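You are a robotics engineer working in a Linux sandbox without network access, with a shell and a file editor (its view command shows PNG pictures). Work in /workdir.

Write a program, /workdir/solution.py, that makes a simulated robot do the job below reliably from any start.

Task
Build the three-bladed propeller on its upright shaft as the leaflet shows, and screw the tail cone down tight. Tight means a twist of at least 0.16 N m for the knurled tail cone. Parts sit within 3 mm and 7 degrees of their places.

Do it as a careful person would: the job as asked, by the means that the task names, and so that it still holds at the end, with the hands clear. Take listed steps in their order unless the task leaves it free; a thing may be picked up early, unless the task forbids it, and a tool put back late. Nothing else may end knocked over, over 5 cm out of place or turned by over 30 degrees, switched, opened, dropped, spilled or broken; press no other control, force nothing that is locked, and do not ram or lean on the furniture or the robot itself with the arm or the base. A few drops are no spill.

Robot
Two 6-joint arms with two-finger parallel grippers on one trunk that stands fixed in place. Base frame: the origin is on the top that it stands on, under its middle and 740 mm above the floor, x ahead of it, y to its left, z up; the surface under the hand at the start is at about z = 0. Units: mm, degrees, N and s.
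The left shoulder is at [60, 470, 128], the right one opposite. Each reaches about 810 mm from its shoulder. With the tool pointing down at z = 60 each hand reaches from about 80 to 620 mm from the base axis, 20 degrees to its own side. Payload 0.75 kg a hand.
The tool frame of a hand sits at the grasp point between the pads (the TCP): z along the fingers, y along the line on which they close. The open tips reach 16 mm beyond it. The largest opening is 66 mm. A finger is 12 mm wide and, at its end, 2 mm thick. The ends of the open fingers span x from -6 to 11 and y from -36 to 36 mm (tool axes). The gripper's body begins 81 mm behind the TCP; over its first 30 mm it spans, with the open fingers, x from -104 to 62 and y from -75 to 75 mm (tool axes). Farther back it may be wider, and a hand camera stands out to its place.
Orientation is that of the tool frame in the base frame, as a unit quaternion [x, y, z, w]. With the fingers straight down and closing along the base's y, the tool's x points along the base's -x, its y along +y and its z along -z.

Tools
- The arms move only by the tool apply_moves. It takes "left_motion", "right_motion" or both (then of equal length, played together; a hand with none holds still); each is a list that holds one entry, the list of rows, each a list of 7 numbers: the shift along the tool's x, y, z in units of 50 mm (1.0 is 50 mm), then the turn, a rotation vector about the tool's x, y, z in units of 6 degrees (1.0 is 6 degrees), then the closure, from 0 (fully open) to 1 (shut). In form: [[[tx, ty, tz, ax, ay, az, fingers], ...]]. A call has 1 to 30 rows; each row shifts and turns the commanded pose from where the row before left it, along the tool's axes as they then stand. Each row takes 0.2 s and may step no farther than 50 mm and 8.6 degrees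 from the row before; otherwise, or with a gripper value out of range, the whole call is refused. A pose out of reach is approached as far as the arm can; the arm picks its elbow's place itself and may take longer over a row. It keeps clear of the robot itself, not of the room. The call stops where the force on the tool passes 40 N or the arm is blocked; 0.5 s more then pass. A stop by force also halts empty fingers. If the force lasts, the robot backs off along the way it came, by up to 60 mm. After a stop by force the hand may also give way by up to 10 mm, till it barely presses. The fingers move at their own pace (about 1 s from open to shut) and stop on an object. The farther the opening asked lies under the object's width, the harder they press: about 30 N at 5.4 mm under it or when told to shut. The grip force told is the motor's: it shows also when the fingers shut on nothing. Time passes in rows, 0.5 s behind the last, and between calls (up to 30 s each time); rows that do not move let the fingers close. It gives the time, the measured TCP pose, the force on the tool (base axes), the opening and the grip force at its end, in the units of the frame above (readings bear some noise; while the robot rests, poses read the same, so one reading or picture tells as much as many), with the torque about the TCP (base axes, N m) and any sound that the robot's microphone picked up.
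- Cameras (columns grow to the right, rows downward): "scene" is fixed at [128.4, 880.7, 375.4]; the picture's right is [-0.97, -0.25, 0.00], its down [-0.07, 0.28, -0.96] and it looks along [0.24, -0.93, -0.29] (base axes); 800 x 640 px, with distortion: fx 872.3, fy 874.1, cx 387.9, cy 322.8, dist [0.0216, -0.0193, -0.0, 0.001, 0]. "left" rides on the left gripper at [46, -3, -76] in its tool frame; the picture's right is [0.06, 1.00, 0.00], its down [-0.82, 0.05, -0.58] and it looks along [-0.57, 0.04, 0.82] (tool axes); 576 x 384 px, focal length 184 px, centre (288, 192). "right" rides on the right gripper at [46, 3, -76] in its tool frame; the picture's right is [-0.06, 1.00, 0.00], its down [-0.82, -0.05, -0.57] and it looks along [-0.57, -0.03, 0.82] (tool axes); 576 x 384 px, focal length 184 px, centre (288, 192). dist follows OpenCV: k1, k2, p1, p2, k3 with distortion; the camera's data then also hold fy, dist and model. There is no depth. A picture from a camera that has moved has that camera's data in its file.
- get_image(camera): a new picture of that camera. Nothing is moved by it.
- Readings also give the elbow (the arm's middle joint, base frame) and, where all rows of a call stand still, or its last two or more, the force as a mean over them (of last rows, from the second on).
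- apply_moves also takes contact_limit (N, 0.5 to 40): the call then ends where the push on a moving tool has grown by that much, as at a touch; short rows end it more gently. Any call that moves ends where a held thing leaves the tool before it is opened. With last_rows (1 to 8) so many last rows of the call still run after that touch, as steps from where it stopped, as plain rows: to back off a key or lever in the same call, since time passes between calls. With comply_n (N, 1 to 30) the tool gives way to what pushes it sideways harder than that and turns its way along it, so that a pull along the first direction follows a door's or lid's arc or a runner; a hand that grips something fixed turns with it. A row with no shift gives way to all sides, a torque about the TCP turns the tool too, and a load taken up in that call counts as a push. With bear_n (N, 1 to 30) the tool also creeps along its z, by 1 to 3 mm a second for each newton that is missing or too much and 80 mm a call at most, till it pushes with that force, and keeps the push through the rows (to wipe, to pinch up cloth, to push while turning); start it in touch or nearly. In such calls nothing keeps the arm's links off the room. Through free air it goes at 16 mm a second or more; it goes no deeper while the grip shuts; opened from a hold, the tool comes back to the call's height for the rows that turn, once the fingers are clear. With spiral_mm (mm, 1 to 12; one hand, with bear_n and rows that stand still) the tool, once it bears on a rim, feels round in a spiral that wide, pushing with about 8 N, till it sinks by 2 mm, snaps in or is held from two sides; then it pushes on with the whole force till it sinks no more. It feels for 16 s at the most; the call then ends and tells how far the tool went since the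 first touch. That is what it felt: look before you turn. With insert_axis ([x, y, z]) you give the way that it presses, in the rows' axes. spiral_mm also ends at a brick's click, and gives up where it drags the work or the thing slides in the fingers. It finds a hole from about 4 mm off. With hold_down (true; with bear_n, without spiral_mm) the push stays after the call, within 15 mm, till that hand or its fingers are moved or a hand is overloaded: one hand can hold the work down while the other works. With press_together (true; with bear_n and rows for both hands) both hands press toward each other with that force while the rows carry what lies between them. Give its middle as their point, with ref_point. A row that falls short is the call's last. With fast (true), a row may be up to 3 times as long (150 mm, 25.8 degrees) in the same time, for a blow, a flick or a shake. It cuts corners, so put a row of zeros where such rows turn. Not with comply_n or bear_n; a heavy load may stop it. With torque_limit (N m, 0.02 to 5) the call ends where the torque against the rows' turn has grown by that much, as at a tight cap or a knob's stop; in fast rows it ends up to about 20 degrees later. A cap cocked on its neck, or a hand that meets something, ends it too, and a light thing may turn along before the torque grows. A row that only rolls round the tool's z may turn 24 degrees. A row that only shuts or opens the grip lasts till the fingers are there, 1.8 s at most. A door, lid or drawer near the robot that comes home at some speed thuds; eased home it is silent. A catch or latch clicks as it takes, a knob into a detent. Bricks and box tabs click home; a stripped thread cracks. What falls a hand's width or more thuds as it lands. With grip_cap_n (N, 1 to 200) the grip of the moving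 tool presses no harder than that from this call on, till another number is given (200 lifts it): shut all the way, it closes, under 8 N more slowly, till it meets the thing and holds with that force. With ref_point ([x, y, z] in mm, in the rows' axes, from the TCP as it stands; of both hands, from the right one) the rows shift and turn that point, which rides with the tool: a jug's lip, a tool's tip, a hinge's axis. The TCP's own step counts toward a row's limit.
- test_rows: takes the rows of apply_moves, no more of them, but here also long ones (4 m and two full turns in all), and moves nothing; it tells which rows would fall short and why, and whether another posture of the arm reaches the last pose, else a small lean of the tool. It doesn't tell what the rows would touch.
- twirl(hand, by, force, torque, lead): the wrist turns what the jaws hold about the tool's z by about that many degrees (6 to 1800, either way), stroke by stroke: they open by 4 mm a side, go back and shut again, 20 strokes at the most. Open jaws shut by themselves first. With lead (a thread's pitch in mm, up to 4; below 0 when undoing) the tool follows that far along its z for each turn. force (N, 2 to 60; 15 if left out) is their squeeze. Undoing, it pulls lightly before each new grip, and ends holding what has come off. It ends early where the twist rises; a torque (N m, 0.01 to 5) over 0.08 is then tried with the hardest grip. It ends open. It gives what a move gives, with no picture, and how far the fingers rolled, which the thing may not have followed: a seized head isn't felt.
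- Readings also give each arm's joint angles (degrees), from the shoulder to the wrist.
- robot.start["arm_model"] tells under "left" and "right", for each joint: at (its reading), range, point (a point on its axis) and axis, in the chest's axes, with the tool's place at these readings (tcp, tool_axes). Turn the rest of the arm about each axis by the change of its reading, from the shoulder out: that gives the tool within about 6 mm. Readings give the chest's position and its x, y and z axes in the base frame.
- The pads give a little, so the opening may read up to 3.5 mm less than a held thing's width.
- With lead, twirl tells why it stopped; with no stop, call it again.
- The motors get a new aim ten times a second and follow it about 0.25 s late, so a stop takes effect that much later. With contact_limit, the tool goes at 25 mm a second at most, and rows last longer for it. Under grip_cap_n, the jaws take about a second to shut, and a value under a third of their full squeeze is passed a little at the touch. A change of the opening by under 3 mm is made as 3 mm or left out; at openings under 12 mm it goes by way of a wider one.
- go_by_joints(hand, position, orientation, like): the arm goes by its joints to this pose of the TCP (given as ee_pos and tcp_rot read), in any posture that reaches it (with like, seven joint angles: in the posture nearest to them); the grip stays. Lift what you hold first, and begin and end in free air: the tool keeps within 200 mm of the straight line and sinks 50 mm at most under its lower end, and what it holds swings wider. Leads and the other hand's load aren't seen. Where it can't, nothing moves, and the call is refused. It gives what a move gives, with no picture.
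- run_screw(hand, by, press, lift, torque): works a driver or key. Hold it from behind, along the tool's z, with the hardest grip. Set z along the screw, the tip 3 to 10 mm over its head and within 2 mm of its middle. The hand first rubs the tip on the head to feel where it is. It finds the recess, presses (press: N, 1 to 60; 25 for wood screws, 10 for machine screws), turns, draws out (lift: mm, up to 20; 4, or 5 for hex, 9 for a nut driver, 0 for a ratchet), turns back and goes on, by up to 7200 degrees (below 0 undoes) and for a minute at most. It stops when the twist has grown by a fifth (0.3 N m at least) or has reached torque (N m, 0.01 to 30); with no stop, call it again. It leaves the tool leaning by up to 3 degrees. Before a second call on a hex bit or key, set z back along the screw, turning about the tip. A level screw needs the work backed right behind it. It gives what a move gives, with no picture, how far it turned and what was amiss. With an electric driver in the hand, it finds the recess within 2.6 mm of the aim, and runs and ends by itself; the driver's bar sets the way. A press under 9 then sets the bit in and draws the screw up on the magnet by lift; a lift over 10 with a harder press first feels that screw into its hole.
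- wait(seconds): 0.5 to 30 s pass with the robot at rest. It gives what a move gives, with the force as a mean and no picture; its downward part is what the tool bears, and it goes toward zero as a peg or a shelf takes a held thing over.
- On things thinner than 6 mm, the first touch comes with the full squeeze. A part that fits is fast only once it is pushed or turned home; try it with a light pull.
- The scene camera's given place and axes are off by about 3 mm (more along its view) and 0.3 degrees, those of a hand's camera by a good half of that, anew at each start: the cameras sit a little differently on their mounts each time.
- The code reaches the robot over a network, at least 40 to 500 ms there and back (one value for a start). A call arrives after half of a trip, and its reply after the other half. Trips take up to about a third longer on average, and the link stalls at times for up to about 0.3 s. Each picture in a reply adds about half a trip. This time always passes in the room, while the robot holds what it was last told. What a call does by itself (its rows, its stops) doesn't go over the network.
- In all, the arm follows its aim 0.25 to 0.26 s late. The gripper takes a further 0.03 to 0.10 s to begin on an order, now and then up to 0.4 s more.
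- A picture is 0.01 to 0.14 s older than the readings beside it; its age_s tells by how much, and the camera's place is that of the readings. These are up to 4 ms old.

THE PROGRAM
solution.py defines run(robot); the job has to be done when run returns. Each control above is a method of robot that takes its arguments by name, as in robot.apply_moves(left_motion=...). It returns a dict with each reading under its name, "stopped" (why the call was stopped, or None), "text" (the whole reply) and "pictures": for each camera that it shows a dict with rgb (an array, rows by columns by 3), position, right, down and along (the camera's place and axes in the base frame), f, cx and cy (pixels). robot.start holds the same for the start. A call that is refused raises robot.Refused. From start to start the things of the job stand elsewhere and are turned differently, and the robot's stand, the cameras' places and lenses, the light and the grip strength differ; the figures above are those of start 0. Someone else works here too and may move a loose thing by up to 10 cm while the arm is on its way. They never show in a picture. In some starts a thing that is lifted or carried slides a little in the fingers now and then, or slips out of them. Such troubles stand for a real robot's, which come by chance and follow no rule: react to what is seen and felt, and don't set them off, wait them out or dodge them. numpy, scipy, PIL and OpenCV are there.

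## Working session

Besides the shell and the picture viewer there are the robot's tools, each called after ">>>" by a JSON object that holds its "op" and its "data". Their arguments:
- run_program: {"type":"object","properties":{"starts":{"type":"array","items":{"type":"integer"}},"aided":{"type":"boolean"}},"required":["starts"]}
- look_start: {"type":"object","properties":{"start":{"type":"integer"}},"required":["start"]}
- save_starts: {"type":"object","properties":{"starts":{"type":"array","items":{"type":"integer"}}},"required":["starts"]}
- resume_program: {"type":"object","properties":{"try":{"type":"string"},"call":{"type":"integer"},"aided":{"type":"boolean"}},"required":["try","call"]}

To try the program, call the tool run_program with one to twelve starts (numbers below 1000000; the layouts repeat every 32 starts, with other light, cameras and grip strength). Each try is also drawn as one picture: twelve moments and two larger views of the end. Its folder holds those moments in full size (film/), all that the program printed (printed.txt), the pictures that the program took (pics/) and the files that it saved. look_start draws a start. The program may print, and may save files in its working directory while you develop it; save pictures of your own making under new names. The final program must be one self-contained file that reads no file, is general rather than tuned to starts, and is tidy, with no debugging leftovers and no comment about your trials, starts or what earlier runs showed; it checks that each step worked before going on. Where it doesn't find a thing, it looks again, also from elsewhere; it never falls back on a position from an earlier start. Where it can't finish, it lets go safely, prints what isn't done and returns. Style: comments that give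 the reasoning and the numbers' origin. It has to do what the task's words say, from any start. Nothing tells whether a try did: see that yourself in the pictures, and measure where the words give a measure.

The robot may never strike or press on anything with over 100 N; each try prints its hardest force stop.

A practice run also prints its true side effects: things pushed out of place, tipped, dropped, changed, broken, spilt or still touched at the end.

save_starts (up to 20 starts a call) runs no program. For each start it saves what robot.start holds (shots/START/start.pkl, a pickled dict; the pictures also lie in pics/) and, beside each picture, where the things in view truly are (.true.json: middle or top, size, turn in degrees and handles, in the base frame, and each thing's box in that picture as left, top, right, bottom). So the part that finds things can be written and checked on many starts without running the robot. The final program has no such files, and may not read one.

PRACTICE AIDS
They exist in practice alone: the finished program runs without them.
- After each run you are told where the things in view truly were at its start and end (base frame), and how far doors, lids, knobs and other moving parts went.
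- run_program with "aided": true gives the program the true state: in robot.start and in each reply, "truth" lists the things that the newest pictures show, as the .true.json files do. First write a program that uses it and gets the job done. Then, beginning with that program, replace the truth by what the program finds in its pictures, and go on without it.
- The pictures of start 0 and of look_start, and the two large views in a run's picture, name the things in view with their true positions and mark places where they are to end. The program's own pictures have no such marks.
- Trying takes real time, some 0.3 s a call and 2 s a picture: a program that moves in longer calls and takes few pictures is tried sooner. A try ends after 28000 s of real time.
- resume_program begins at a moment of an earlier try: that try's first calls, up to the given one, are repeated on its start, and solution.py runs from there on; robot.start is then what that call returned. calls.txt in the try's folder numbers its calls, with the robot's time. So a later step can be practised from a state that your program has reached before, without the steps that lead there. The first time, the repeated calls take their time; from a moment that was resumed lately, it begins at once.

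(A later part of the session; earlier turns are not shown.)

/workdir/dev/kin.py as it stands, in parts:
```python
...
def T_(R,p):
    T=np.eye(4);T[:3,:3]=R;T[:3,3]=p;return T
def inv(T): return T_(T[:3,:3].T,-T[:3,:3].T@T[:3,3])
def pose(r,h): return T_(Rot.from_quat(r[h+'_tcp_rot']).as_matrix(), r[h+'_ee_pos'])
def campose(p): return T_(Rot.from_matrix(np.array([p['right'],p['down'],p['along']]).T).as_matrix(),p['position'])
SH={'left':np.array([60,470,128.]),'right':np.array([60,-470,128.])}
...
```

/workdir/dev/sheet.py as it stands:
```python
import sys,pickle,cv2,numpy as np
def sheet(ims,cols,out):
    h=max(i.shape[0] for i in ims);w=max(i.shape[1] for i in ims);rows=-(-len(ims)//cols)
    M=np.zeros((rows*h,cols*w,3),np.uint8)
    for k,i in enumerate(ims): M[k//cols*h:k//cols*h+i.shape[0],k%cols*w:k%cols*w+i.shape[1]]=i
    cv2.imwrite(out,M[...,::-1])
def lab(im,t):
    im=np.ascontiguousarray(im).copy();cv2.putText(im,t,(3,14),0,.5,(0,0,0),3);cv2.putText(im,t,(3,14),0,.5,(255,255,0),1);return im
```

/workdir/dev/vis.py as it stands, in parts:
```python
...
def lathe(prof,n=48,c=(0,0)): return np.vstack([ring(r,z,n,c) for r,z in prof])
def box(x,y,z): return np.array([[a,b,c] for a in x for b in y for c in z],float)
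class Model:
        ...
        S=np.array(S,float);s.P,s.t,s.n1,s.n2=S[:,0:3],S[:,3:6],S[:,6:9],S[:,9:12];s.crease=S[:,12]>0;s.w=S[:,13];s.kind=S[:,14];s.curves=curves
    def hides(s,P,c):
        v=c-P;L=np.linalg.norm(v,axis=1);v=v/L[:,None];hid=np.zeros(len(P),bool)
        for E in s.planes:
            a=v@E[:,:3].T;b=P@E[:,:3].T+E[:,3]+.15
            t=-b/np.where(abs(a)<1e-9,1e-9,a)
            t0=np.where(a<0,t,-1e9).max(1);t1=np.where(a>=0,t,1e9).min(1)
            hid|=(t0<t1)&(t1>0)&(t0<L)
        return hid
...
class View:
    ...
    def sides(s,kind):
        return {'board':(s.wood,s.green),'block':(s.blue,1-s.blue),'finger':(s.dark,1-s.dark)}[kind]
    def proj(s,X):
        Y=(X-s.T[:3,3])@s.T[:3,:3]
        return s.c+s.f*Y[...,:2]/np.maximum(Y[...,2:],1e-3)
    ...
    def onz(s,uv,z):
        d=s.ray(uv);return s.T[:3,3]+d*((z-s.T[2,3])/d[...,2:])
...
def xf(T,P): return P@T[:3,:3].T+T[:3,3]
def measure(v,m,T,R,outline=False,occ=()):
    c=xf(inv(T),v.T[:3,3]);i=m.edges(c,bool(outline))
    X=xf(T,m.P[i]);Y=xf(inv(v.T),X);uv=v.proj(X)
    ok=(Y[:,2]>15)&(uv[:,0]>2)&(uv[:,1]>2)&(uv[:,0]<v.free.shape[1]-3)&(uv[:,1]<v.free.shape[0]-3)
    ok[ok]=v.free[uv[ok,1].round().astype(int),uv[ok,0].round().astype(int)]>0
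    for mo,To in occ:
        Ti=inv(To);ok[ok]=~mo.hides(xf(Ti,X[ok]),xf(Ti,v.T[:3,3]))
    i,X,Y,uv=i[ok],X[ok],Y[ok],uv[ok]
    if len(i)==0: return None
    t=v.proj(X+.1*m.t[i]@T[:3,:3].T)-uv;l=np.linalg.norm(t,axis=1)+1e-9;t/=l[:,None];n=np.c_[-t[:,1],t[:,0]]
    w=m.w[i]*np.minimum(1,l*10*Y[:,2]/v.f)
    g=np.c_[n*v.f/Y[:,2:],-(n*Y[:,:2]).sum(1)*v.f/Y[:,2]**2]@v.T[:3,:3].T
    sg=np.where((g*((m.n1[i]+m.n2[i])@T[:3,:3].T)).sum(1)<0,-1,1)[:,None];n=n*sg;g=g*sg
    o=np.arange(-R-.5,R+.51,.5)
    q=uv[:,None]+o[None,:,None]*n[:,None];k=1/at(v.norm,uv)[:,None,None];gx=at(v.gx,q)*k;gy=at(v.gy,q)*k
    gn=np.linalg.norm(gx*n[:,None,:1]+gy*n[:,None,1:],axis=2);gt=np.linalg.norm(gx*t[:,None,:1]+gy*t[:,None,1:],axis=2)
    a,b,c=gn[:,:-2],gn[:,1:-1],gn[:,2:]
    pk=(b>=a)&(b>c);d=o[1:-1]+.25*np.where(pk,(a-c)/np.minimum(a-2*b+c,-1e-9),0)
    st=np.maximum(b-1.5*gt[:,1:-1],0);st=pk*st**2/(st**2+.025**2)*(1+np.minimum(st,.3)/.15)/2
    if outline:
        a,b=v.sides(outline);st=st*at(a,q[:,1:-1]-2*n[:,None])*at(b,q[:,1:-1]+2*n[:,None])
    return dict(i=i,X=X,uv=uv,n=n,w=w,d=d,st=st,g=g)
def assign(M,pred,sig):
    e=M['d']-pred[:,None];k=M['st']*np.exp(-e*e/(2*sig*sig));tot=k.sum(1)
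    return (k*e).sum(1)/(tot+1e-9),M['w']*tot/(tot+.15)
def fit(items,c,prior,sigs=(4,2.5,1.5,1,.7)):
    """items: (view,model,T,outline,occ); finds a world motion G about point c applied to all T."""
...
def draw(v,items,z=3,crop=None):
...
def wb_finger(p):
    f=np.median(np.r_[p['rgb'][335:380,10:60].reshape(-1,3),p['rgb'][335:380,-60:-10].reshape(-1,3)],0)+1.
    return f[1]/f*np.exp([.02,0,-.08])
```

View /tmp/a.png

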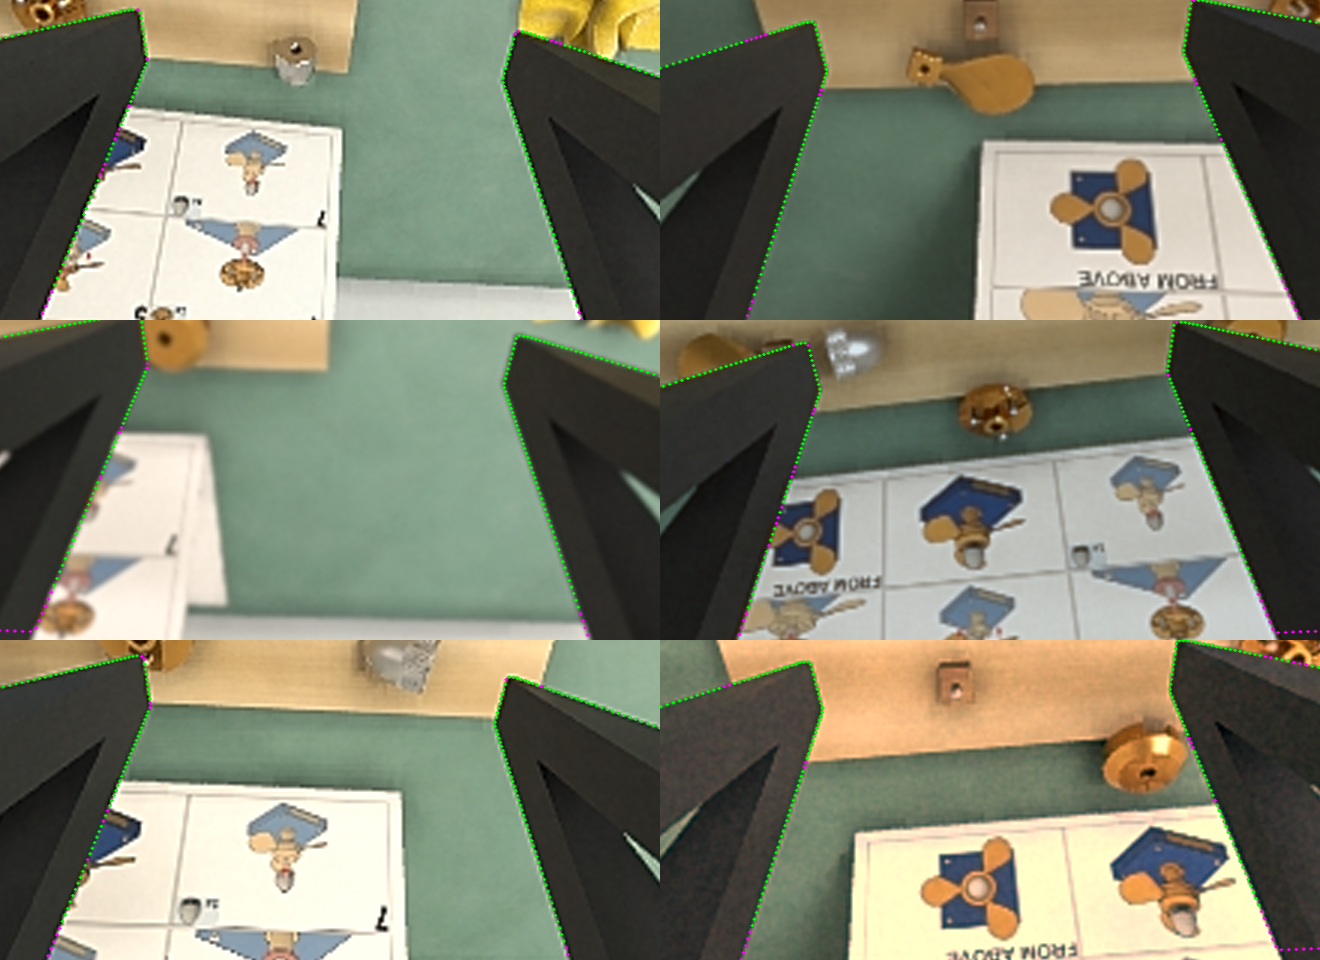

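```bash
cd /workdir/dev; cat >> vis.py <<'E'
def finger_pts(w,s): return np.array([[x,w+y,z] for xs,ys,z in (((-1.5,8.45),(0,1.6),16),((-18,17.9),(4.6,21.6),-30)) for x in xs for y in ys])*[1,s,1]
def fingers(w):
    m=Model([finger_pts(w,1),finger_pts(w,-1)],step=1);m.w[m.P[:,2]<-24]=1e-6;return m
def finger_mask(v,Ttool,w):
    m=np.zeros(v.L.shape,np.uint8)
    for s in (1,-1):
        for P in (finger_pts(w,s),box((-20,20),(s*(w+3.5),s*(w+23)),(-30,-36)),np.vstack([box((-27,28),(s*(w+4),s*(w+27)),(-44,-62)),box((30.5,),(s*(w+4),s*(w+27)),(-50,-58))])):
            q=v.proj(xf(Ttool,P));cv2.fillConvexPoly(m,cv2.convexHull(np.clip(q,-3000,3000).round().astype(np.int32)),1)
    m[330:]=1
    return cv2.dilate(m,np.ones((5,5),np.uint8))
E
cat > t6.py <<'E'
from vis import *
from sheet import *
board=Model([box((-125,125),(-270,270),(0,12))],step=5)
def blk(a=55,h=36,r=1): return Model([np.vstack([box((-a,a),(-a+r,a-r),(12,h-r)),box((-a+r,a-r),(-a,a),(12,h-r)),box((-a+r,a-r),(-a+r,a-r),(h,))])],step=3)
def prep(run,L=None):
    L=L or pickle.load(open(f'../runs/{run}/log.pkl','rb'));out=[]
    for h in SH:
        Ls=[l for l in L if l['h']==h and np.linalg.norm(l['M'][:3,3]-l['C'][:3,3])<30]
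        if not Ls: continue
        gain=np.median([wb_finger(l['pic']) for l in Ls],0)
        X=inv(Ls[0]['M'])@campose(Ls[0]['pic']);m=fingers(33.05)
        G,sc,_=fit([(View(l['pic'],X,gain),m,np.eye(4),'finger',[]) for l in Ls[:5]],X[:3,3],[2,2,2,.002,.002,.002],(5,4,2.5,1.5,1,.7,.7));X=inv(G)@X
        c=[]
        for l in Ls:
            b=[t for t in l['things'] if 'board' in t['name']][0]['centre'];l['B']=T_(np.eye(3),[b[0],b[1],0]);l['X']=X
            v=View(l['pic']);g=np.stack(np.mgrid[0:576:4,0:150:4],-1).reshape(-1,2);P=v.onz(g,12)-b;I=v.rgb[g[:,1],g[:,0]].astype(float)
            c.append(I[(abs(P[:,0])<110)&(abs(P[:,1])<255)&(I.max(1)<250)]+1)
        c=np.concatenate(c);gain=np.exp(np.array([.17,0,-.3])-np.median(np.log(c/c[:,1:2]),0))
        for l in Ls: l['gain']=gain
        out+=Ls
    return out
def view(l,key=None):
    v=View(l['pic'],(l[key] if key else l['M'])@l['X'],l['gain']);v.free&=1-finger_mask(v,v.T@inv(l['X']),l['r'][l['h']+'_grip_width']/2);return v
def locate(l,v,block,sigs=(12,10,7,4,2.5,1.5,1,.7)):
    TB=l['B'];TK=TB@T_(np.eye(3),[-25,0,0]);c=l['M'][:3,3]
    G,sc,H=fit([(v,board,TB,'board',[(block,TK)]),(v,block,TK,'block',[])],c,[5,5,5,.04,.04,.04],sigs)
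    v.T=inv(G)@v.T;l['W']=v.T@inv(l['X']);l['H']=H;l['sc']=sc;return sc
if __name__=='__main__':
    A=[]
    for s in (1,4,7,12): 
        L=prep(f'007_start{s}')
        for l in L: l['s']=s
        A+=L
    S=[l for l in A if 'block' in l['tag'] or 'half' in l['tag']][::2];V=[view(l) for l in S]
    for l,v in zip(S,V): locate(l,v,blk())
    for a in (54.5,55,55.5,56):
        print(a,[round(np.mean([locate(l,v,blk(a,h),(2,1,.7)) for l,v in zip(S,V)]),3) for h in (33,34,35,36,37,38)])
    pickle.dump(A,open('A.pkl','wb'))
E
time python3 t6.py
```

```text
54.5 [np.float64(0.64), np.float64(0.646), np.float64(0.651), np.float64(0.662), np.float64(0.677), np.float64(0.689)]
55 [np.float64(0.648), np.float64(0.66), np.float64(0.678), np.float64(0.689), np.float64(0.694), np.float64(0.698)]
55.5 [np.float64(0.672), np.float64(0.686), np.float64(0.695), np.float64(0.696), np.float64(0.695), np.float64(0.696)]
56 [np.float64(0.69), np.float64(0.696), np.float64(0.696), np.float64(0.694), np.float64(0.69), np.float64(0.685)]
real	0m10.840s
user	0m10.421s
sys	0m0.535s
```

```bash
cd /workdir/dev; cat > shp.py <<'E'
from t6 import *
def shape_step(groups,make,p,sig=1.,prior=(5,5,5,.05,.05,.05),psd=1.):
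    """groups: list of lists of (view, model-or-None, T, outline, occ); None = the model being shaped. Each group has a free pose."""
    m=make(p);n=len(p);dP=[]
    from scipy.spatial import cKDTree
    for k in range(n):
        q=np.array(p,float);q[k]+=.05;m2=make(q)
        F=lambda m:np.c_[m.P,2*(m.n1+m.n2),3*abs(m.t)]
        j=cKDTree(F(m2)).query(F(m))[1];d=m2.P[j]-m.P;d-=(d*m.t).sum(1)[:,None]*m.t;d[np.linalg.norm(d,axis=1)>.2]=0;dP.append(d/.05)
    dP=np.array(dP);A=np.eye(n)/psd**2;b=np.zeros(n);sc=[]
    for items in groups:
        J=[];E=[];W=[];c=items[0][2][:3,3]
        for v,mm,T,ol,occ in items:
            M=measure(v,mm or m,T,np.ceil(2.2*sig),ol,occ)
            if not M: continue
            e,w=assign(M,np.zeros(len(M['w'])),sig);sc.append(w.sum()/M['w'].sum())
            Js=np.zeros((len(e),n)) if mm else np.einsum('kij,ij->ik',dP[:,M['i']],M['g']@T[:3,:3])
            J.append(np.c_[Js,M['g'],np.cross(M['X']-c,M['g'])]);E.append(e);W.append(w/sig**2)
        if not J: continue
        J,E,W=map(np.concatenate,(J,E,W));H=(J*W[:,None]).T@J;g=J.T@(W*E);K=np.linalg.inv(H[n:,n:]+np.diag(1/np.array(prior)**2))
        A+=H[:n,:n]-H[:n,n:]@K@H[n:,:n];b+=g[:n]-H[:n,n:]@K@g[n:]
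    return np.array(p)+np.linalg.solve(A,b),np.sqrt(np.diag(np.linalg.inv(A))),np.mean(sc)
E
cat > t7.py <<'E'
from shp import *
A=pickle.load(open('A.pkl','rb'));V=[view(l) for l in A]
def mk(p):
    x0,x1,y0,y1,h,r=p
    return Model([np.vstack([box((x0,x1),(y0+r,y1-r),(12,h-r)),box((x0+r,x1-r),(y0,y1),(12,h-r)),box((x0+r,x1-r),(y0+r,y1-r),(h,))])],step=3)
p=[-55.5,55.5,-55.5,55.5,36,1]
for it in range(5):
    m=mk(p)
    for l,v in zip(A,V): locate(l,v,m,(12,10,7,4,2.5,1.5,1,.7) if it==0 else (1,.7))
    p,sd,sc=shape_step([[(v,None,l['B']@T_(np.eye(3),[-25,0,0]),'block',[]),(v,board,l['B'],'board',[(m,l['B']@T_(np.eye(3),[-25,0,0]))])] for l,v in zip(A,V)],mk,p);print(p,sd,sc)
pickle.dump(A,open('A.pkl','wb'))
for l in A:
  if l['s'] in (1,):
    a=ik(l['h'],l['M']);b=ik(l['h'],l['W']);sd=np.sqrt(np.diag(np.linalg.inv(l['H'])))
    print(l['s'],l['h'][0],'%.2f %.1f'%(l['sc'],sd[:3].max()),l['W'][:3,3]-l['M'][:3,3],(b-a)/D,(a/D).round().astype(int))
E
time python3 t7.py
```

```text
[-55.60  55.21 -56.30  54.29  36.44   0.47] [ 0.07  0.09  0.13  0.11  0.14  0.16] 0.6794872005770006
[-55.56  55.04 -56.38  53.95  36.21  -0.29] [ 0.07  0.09  0.13  0.11  0.15  0.19] 0.6810736906178813
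[-55.68  55.18 -56.63  54.02  36.46   0.08] [ 0.26  0.26  0.28  0.28  0.32  0.26] 0.6774073535325734
[-55.46  54.87 -56.34  53.74  35.79  -1.27] [ 0.07  0.09  0.13  0.12  0.16  0.24] 0.6779310623056478
[-54.81  54.29 -55.92  52.99  35.61  -0.89] [ 0.22  0.22  0.24  0.23  0.27  0.21] 0.6582712794987482
1 l 0.80 1.8 [ 1.61  5.56 -2.10] [ 0.48 -0.22  0.69  0.73 -0.26 -0.75] [-30  13  73  -8 106 -32]
1 l 0.79 1.0 [ 0.96 -1.85  0.13] [-0.66  1.59 -2.92  1.50  1.94 -2.39] [-57  31  45 -13 111 -61]
1 l 0.87 4.5 [ 1.64  0.83  0.69] [ 0.20  0.38 -0.51  0.43  0.74 -0.54] [ -58  -34  152    2   42 -144]
1 l 0.63 4.3 [ 2.96  2.32  0.01] [ 0.14  0.06 -0.11  0.95  0.15 -1.12] [-52   0 123  -5  72 147]
1 l 0.87 4.5 [ 1.41  0.36 -1.89] [-1.42  1.13 -0.74  2.66  0.55 -3.58] [-49 -23 144  -9  51  83]
1 l 0.86 2.6 [ 2.90 -0.11 -1.09] [-0.27  0.70 -0.26  1.41  0.29 -1.19] [-65  -2 124  23  59 100]
1 l 0.84 1.9 [ 0.58  2.25 -2.42] [-0.81 -0.12  0.72  1.93 -0.69 -2.51] [-50  17  98   2  88   0]
1 l 0.76 1.0 [ 2.60  2.90 -3.04] [-0.32 -0.20  1.11  1.80 -1.28 -2.21] [-58   6 112  11  72 -13]
1 l 0.83 0.9 [ 4.88  2.82 -1.50] [ 0.61  0.26 -0.01  0.44 -0.47 -0.17] [-50  16  97  20  68  93]
1 l 0.84 1.8 [ 1.91  0.74 -4.21] [-0.64  1.27 -1.54  2.02  1.17 -2.79] [-27  24  86 -20  80 -27]
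1 l 0.84 3.9 [-0.02  0.65  0.52] [-0.54 -0.05  0.08  1.53  0.18 -1.72] [-43  11 104   9  56 -86]
1 l 0.78 0.5 [  7.06  -0.76 -14.46] [-0.41  4.95 -6.20  2.80  5.44 -3.72] [ -37   28   78  -15   67 -100]
1 l 0.85 0.8 [ 4.26  0.40 -2.94] [-0.27  1.98 -2.70  1.77  2.01 -1.65] [-50  42  54  12  89 -93]
1 l 0.55 0.9 [ 0.39  5.79  1.51] [ 0.25 -1.42  2.13  0.67 -1.51 -0.70] [-41  33  70  -7  75 164]
1 l 0.76 0.5 [ 3.24 -1.80  2.89] [-0.11  0.78 -1.59  0.96  1.14 -1.11] [-69  26  72  21  77  90]
1 l 0.80 0.5 [ 3.05 -2.00  2.76] [-0.16  1.05 -2.05  1.06  1.40 -1.10] [-70  30  62  19  86 119]
1 l 0.80 0.6 [ 1.71 -0.72  0.74] [-0.52  1.13 -2.29  1.64  1.82 -2.19] [-54  31  59 -12  89  50]
1 r 0.50 2.2 [ 4.64 -2.38  0.11] [-0.27  1.64 -2.23 -0.69  2.06 -2.36] [  30   13   73    8  106   32]
1 r 0.72 1.1 [-0.27 -9.72 -0.18] [-0.28 -2.91  4.77 -1.05 -2.10 -2.71] [  57   31   45   13  111   61]
1 r 0.68 4.5 [ 1.31 -1.79  1.06] [ 0.23  0.65 -1.18 -1.17  1.71 -1.47] [ 50  19  98  20  82  46]
1 r 0.53 2.5 [ 5.41 -8.25 -5.26] [-0.07 -0.39  2.02 -2.26 -1.30 -1.68] [ 73  14 103 -10  74  96]
1 r 0.50 5.0 [ 2.11  0.00  0.31] [ 0.33 -0.10  0.24 -1.25 -0.33 -1.57] [ 75  15 102 -13  78 -29]
1 r 0.67 1.9 [ 5.40  9.26 -4.83] [ 1.33  6.86 -9.87 -2.01  9.56 -3.69] [ 52  29  80 -29  70 -83]
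1 r 0.41 0.9 [ 2.36 -7.98 -7.95] [-1.44  0.47  0.75  1.56 -0.25 -3.86] [ 40  26  82   0  64 -98]
1 r 0.57 3.1 [ 1.26 -0.38 -0.03] [ 0.25  0.64 -1.04 -0.85  1.53 -1.76] [ 46  19  95 -19  49  26]
1 r 0.52 1.3 [ 3.66 -2.22  2.13] [-0.32  0.15 -0.48 -0.54  0.67 -2.45] [ 62  24  86 -24  80 -91]
1 r 0.58 1.0 [-0.42 -6.90 -2.07] [-0.04 -1.34  2.54 -1.17 -1.75 -2.72] [ 48  28  77   1  86  21]
1 r 0.57 0.8 [ 1.29 -2.53 -0.50] [-0.00  0.68 -1.04 -0.90  1.46 -1.76] [ 39  23  84  18  82  78]
1 r 0.71 2.5 [  0.48  -4.14 -15.64] [ 0.64  1.37 -0.43 -4.08 -0.03  0.13] [ 35  29  83  33  52  88]
1 r 0.54 2.0 [ 2.16  0.25 -1.12] [ 0.04  1.01 -1.60 -0.50  1.27 -2.10] [ 51  38  59 -11  73 -34]
1 r 0.56 1.8 [-0.18 -0.23 -1.30] [ 0.05  0.89 -1.51 -0.41  1.80 -2.04] [ 39  35  68  17  67 -79]
1 r 0.77 0.5 [ 3.51 -4.91  3.39] [-0.44 -0.57  0.38 -0.23  0.42 -2.39] [ 72  34  55 -22  84 -91]
1 r 0.67 0.6 [ 2.30 -8.14  1.15] [-0.58 -0.67  0.89 -0.37  0.89 -2.42] [ 53  41  40  20  97 -58]
1 r 0.78 0.7 [ 5.35 -4.33  3.78] [-0.90 -0.24 -0.53  0.78  0.92 -3.63] [ 70  23  76 -21  63  76]
real	0m9.403s
user	0m7.840s
sys	0m1.736s
```

```bash
cd /workdir/dev; cat > t8.py <<'E'
from shp import *
A=pickle.load(open('A.pkl','rb'));ims=[];m=blk(55,36,.1)
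for i in (11,14,18,22,23,28):
    l=A[i];v=view(l);sc=locate(l,v,m);TK=l['B']@T_(np.eye(3),[-25,0,0])
    ims.append(lab(draw(v,[(board,l['B'],'board',[(m,TK)]),(m,TK,'block')],2)[:480,100:1050],f'{i} {sc:.2f}'))
sheet(ims,2,'/tmp/a.png')
E
python3 t8.py
```

```text
(no output)
```

View /tmp/a.png

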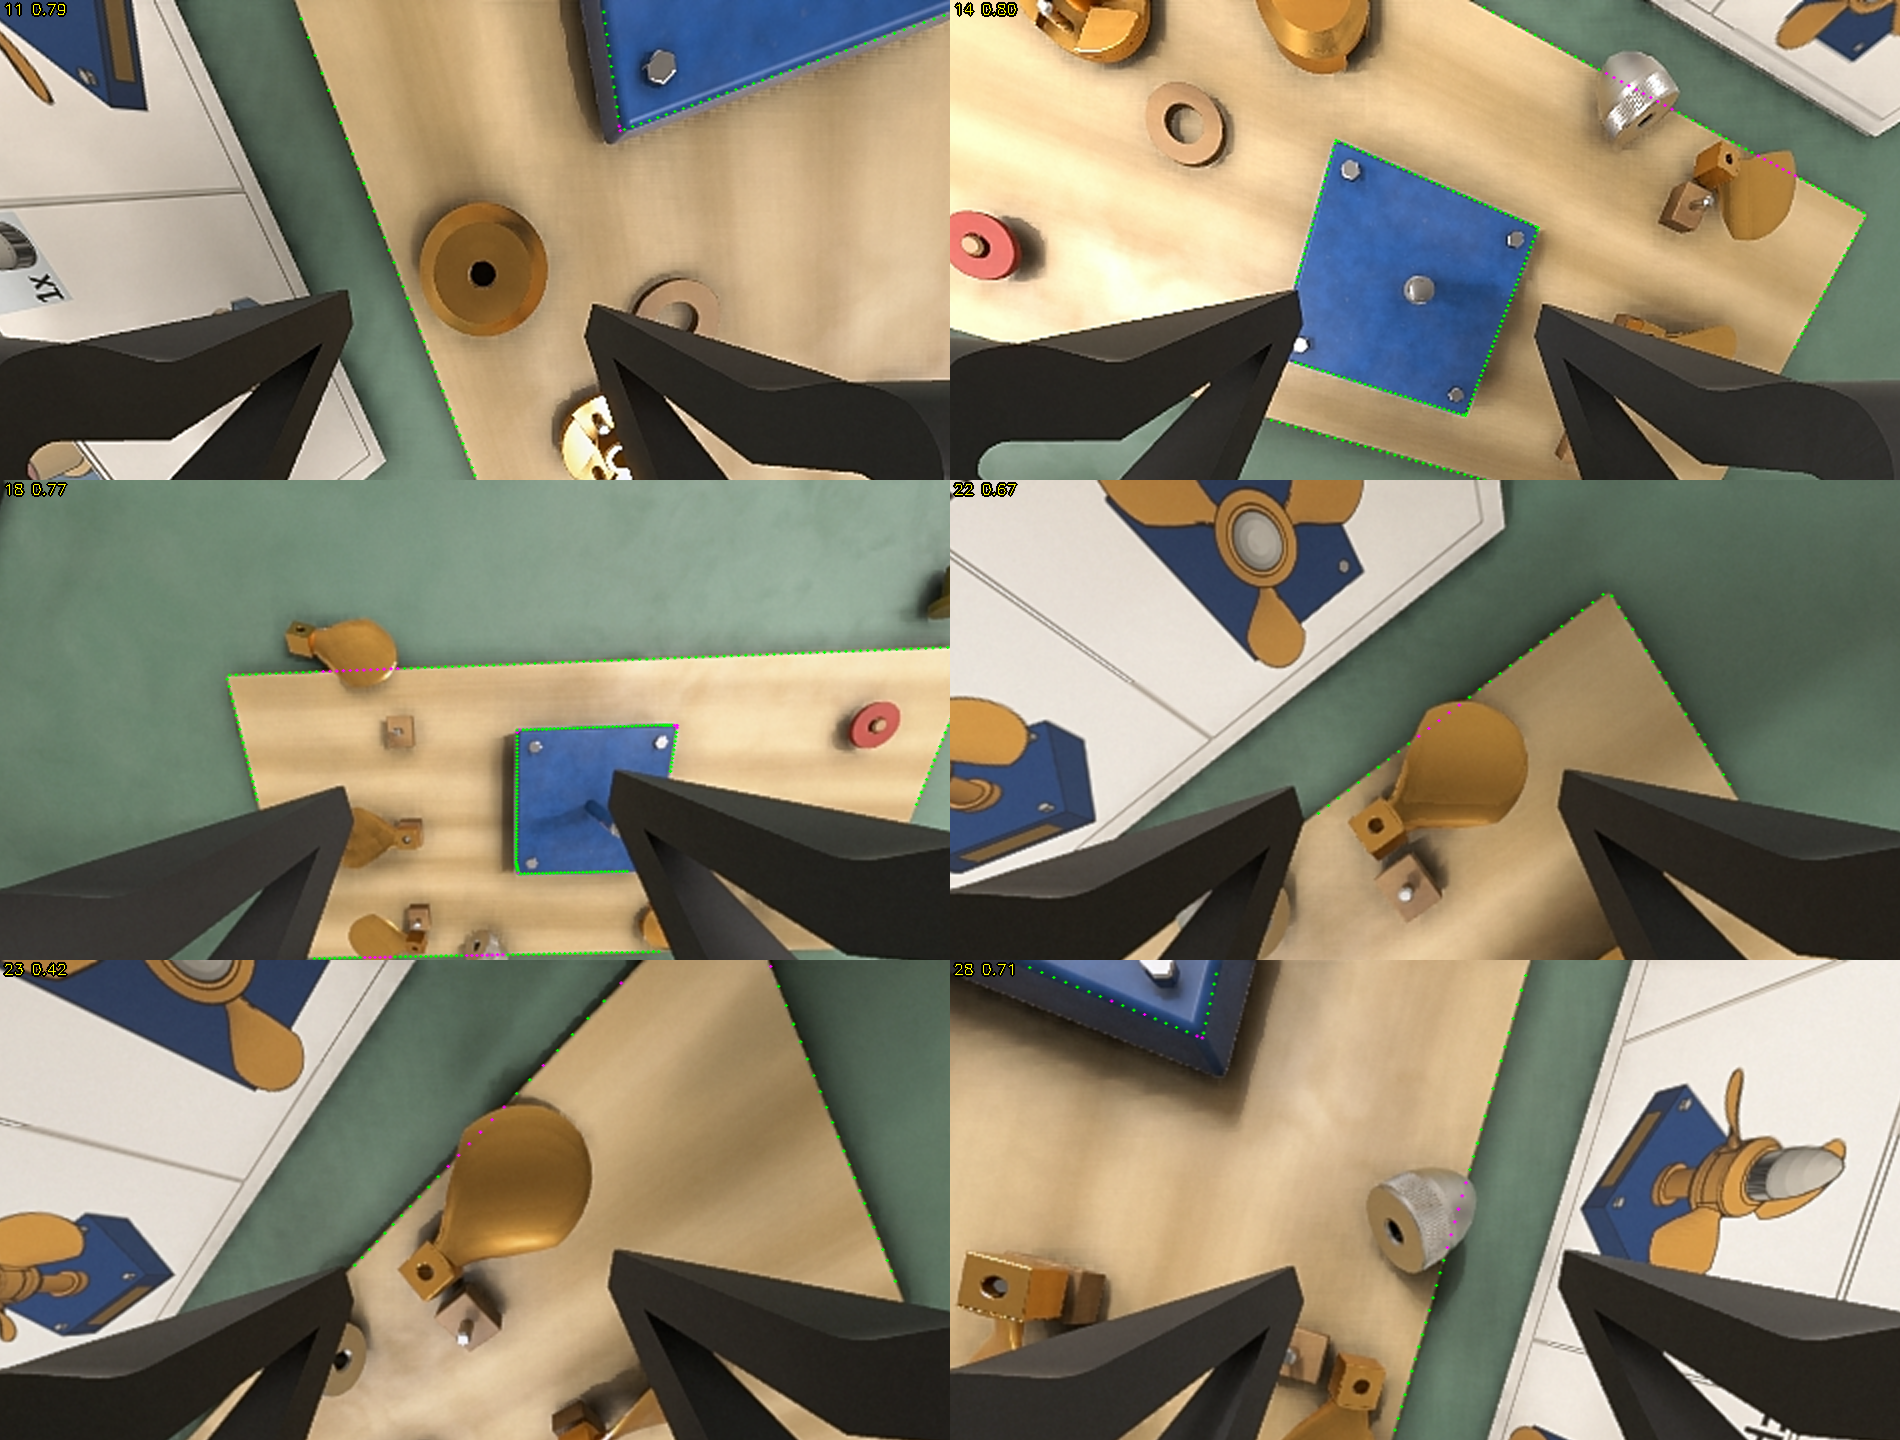

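```bash
cd /workdir/dev; cat > t9.py <<'E'
from shp import *
A=pickle.load(open('A.pkl','rb'));ims=[]
# rectified top views at several heights to read positions
for i,z in ((14,12),(14,24),(31,36),(31,24)):
    l=A[i];v=view(l,'W');g=np.mgrid[-125:125:.5,-270:270:.5];P=np.stack([-g[0],-g[1],0*g[0]+z],-1)
    im=at(v.rgb,v.proj(xf(l['B'],P)))
    for k in range(-120,125,20): y=int((125-k)*2);cv2.line(im,(0,y),(1100,y),(0,0,0),1);cv2.putText(im,str(k),(0,y),0,.4,(255,0,0))
    for k in range(-260,270,20): y=int((270-k)*2);cv2.line(im,(y,0),(y,800),(0,0,0),1);cv2.putText(im,str(k),(y,10),0,.35,(255,0,0))
    ims.append(im)
sheet(ims[:1]+ims[3:],1,'/tmp/a.png')
E
python3 t9.py
```

```text
(no output)
```

View /tmp/a.png

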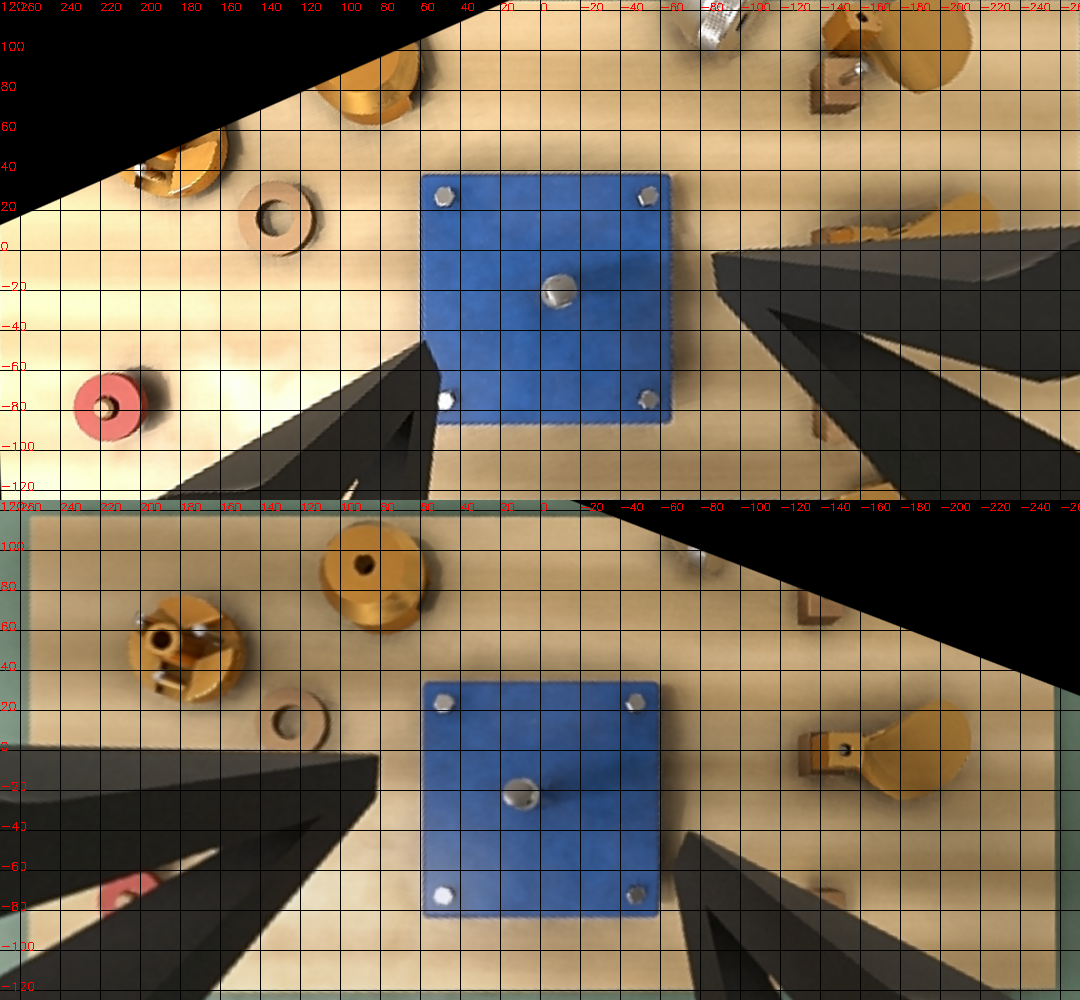

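```bash
cd /workdir/dev; python3 - <<'E'
s=open('vis.py').read()
s=s.replace("'finger':(s.dark,1-s.dark)}","'finger':(s.dark,1-s.dark),'onblue':(1-s.blue,s.blue),'any':None}")
s=s.replace("    if outline:\n        a,b=v.sides","    if outline and outline!='any':\n        a,b=v.sides")
s=s.replace("    def hides(s,P,c):",'''    def only(s,keep):
        for k in ('P','t','n1','n2','crease','w','kind'): setattr(s,k,getattr(s,k)[keep])
        return s
    def hides(s,P,c):''')
open('vis.py','w').write(s)
E
cat > shp.py <<'E'
from t6 import *
from scipy.spatial import cKDTree
def shape_step(groups,make,p,sig=1.,prior=(5,5,5,.05,.05,.05),psd=1.):
    """make(p)->list of (model,outline). groups: lists of (view,T); each group has a free pose."""
    ms=make(p);n=len(p);dP=[[] for _ in ms];F=lambda m:np.c_[m.P,2*(m.n1+m.n2),3*abs(m.t)]
    for k in range(n):
        q=np.array(p,float);q[k]+=.03
        for (m,_),(m2,_),o in zip(ms,make(q),dP):
            j=cKDTree(F(m2)).query(F(m))[1];d=m2.P[j]-m.P;d-=(d*m.t).sum(1)[:,None]*m.t;d[np.linalg.norm(d,axis=1)>.12]=0;o.append(d/.03)
    dP=[np.array(d) for d in dP];A=np.eye(n)/psd**2;b=np.zeros(n);sc=np.zeros((len(ms),2))
    for items in groups:
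        J=[];E=[];W=[];c=items[0][1][:3,3]
        for v,T in items:
          for k,(m,ol) in enumerate(ms):
            M=measure(v,m,T,np.ceil(2.2*sig),ol,[(o,T) for o,_ in ms if o is not m])
            if not M: continue
            e,w=assign(M,np.zeros(len(M['w'])),sig);sc[k]+=w.sum(),M['w'].sum()
            J.append(np.c_[np.einsum('kij,ij->ik',dP[k][:,M['i']],M['g']@T[:3,:3]),M['g'],np.cross(M['X']-c,M['g'])]);E.append(e);W.append(w/sig**2)
        if not J: continue
        J,E,W=map(np.concatenate,(J,E,W));H=(J*W[:,None]).T@J;g=J.T@(W*E);K=np.linalg.inv(H[n:,n:]+np.diag(1/np.array(prior)**2))
        A+=H[:n,:n]-H[:n,n:]@K@H[n:,:n];b+=g[:n]-H[:n,n:]@K@g[n:]
    return np.array(p)+np.linalg.solve(A,b),np.sqrt(np.diag(np.linalg.inv(A))),sc[:,0]/(sc[:,1]+1e-9)
def its(v,ms,T): return [(v,m,T,ol,[(o,T) for o,_ in ms if o is not m]) for m,ol in ms]
def fixture(p):
    ax,ay,h,cx,cy,bd,br,bh,sr,tr,ty,px,py,pw,ph,rx,ry,ro,ri,rh,bx,by=p
    blk=Model([box((cx-ax,cx+ax),(cy-ay,cy+ay),(12,h))],step=3);blk.only(blk.P[:,2]>h-.01)
    bolts=Model([lathe([(br,h),(br,h+bh)],12,(cx+a*bd,cy+b*bd)) for a in (-1,1) for b in (-1,1)]+[lathe([(sr,h),(sr,ty)],24,(cx,cy)),lathe([(tr,ty),(tr,115)],24,(cx,cy))],step=2)
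    bolts.only(bolts.P[:,2]>h+.01)
    pegs=Model([box((x-pw,x+pw),(py-px,py+px),(12,ph)) for x in (-80,0,80)]+[lathe([(ro,12),(ro,rh)],32,(rx,ry))],holes=[((rx,ry,rh),ri,1)],step=2);pegs.only(pegs.P[:,2]>12.1)
    brd=Model([box((-bx,bx),(-by,by),(0,12))],step=5);top=Model([box((-bx,bx),(-by,by),(0,12))],step=5);top.only(top.P[:,2]>11.9)
    return [(brd,'board'),(blk,'block'),(bolts,'onblue'),(pegs,False),(top,False)]
E
cat > t7.py <<'E'
from shp import *
A=pickle.load(open('A.pkl','rb'));V=[view(l) for l in A]
p=[55,55,36,-25,0,45,4,3,5,4,100,8,-141,10,24,15,130,17,8,18,125,270]
def loc(l,v,ms,sigs):
    G,sc,H=fit(its(v,ms,l['B']),l['M'][:3,3],[5,5,5,.04,.04,.04],sigs);v.T=inv(G)@v.T;l['W']=v.T@inv(l['X']);l['H']=H;l['sc']=sc
for it in range(8):
    ms=fixture(p)
    for l,v in zip(A,V):
        if it==0: loc(l,v,ms[:2],(12,10,7,4,2.5,1.5))
        loc(l,v,ms[:3] if it<3 else ms,(2,1,.7))
    p,sd,sc=shape_step([[(v,l['B'])] for l,v in zip(A,V) if l['sc']>.55],fixture,p,2 if it<3 else 1);print(p,sc)
print(sd)
pickle.dump(A,open('A.pkl','wb'))
ims=[]
for i in (11,14,22,28):
    l=A[i];v=V[i];ims.append(lab(draw(v,[x[1:] for x in its(v,ms,l['B'])],2)[:480,100:1050],f'{i} {l["sc"]:.2f}'))
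sheet(ims,2,'/tmp/a.png')
E
time python3 t7.py
```

```text
[  55.59   55.59   36.41  -24.51   -0.11   44.31    4.22    4.69    4.88    4.51   99.47    8.68 -141.86   10.43   24.00   15.20  130.07   17.86    8.60   17.88  125.04  270.35] [ 0.77  0.85  0.51  0.63  0.83]
[  55.59   55.59   36.65  -24.40   -0.02   44.11    4.22    5.36    4.80    4.55   99.18    8.93 -142.03   10.71   23.95   15.24  130.11   18.03    8.76   17.76  125.01  270.40] [ 0.77  0.84  0.55  0.66  0.83]
[  55.55   55.56   36.74  -24.38    0.06   44.06    4.21    5.45    4.75    4.55   99.05    9.00 -142.05   10.90   23.86   15.24  130.11   18.08    8.79   17.73  124.98  270.36] [ 0.77  0.84  0.55  0.66  0.83]
[  55.55   55.59   36.84  -24.38   -0.05   44.08    4.22    5.46    4.78    4.55   99.19    8.99 -142.32   10.85   23.80   15.26  130.18   17.92    8.91   18.14  125.06  270.44] [ 0.75  0.82  0.48  0.64  0.81]
[  55.55   55.59   36.85  -24.37   -0.02   44.08    4.22    5.45    4.78    4.56   99.21    8.97 -142.43   10.82   23.67   15.29  130.21   17.90    8.89   18.21  125.06  270.44] [ 0.74  0.82  0.48  0.65  0.81]
[  55.56   55.59   36.83  -24.39   -0.00   44.08    4.22    5.46    4.78    4.56   99.20    8.98 -142.48   10.80   23.61   15.29  130.23   17.89    8.89   18.20  125.05  270.46] [ 0.75  0.82  0.48  0.64  0.81]
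[  55.56   55.59   36.85  -24.39    0.00   44.09    4.22    5.46    4.78    4.56   99.23    8.98 -142.48   10.79   23.61   15.30  130.24   17.90    8.89   18.22  125.08  270.50] [ 0.75  0.82  0.48  0.65  0.81]
[  55.57   55.61   36.84  -24.40    0.00   44.09    4.22    5.46    4.78    4.56   99.23    8.97 -142.52   10.78   23.60   15.29  130.27   17.90    8.89   18.21  125.09  270.54] [ 0.75  0.82  0.48  0.65  0.81]
[ 0.05  0.05  0.10  0.04  0.08  0.04  0.04  0.14  0.05  0.05  0.38  0.03  0.10  0.03  0.09  0.05  0.09  0.02  0.02  0.08  0.07  0.15]
real	0m33.107s
user	0m31.590s
sys	0m1.626s
```

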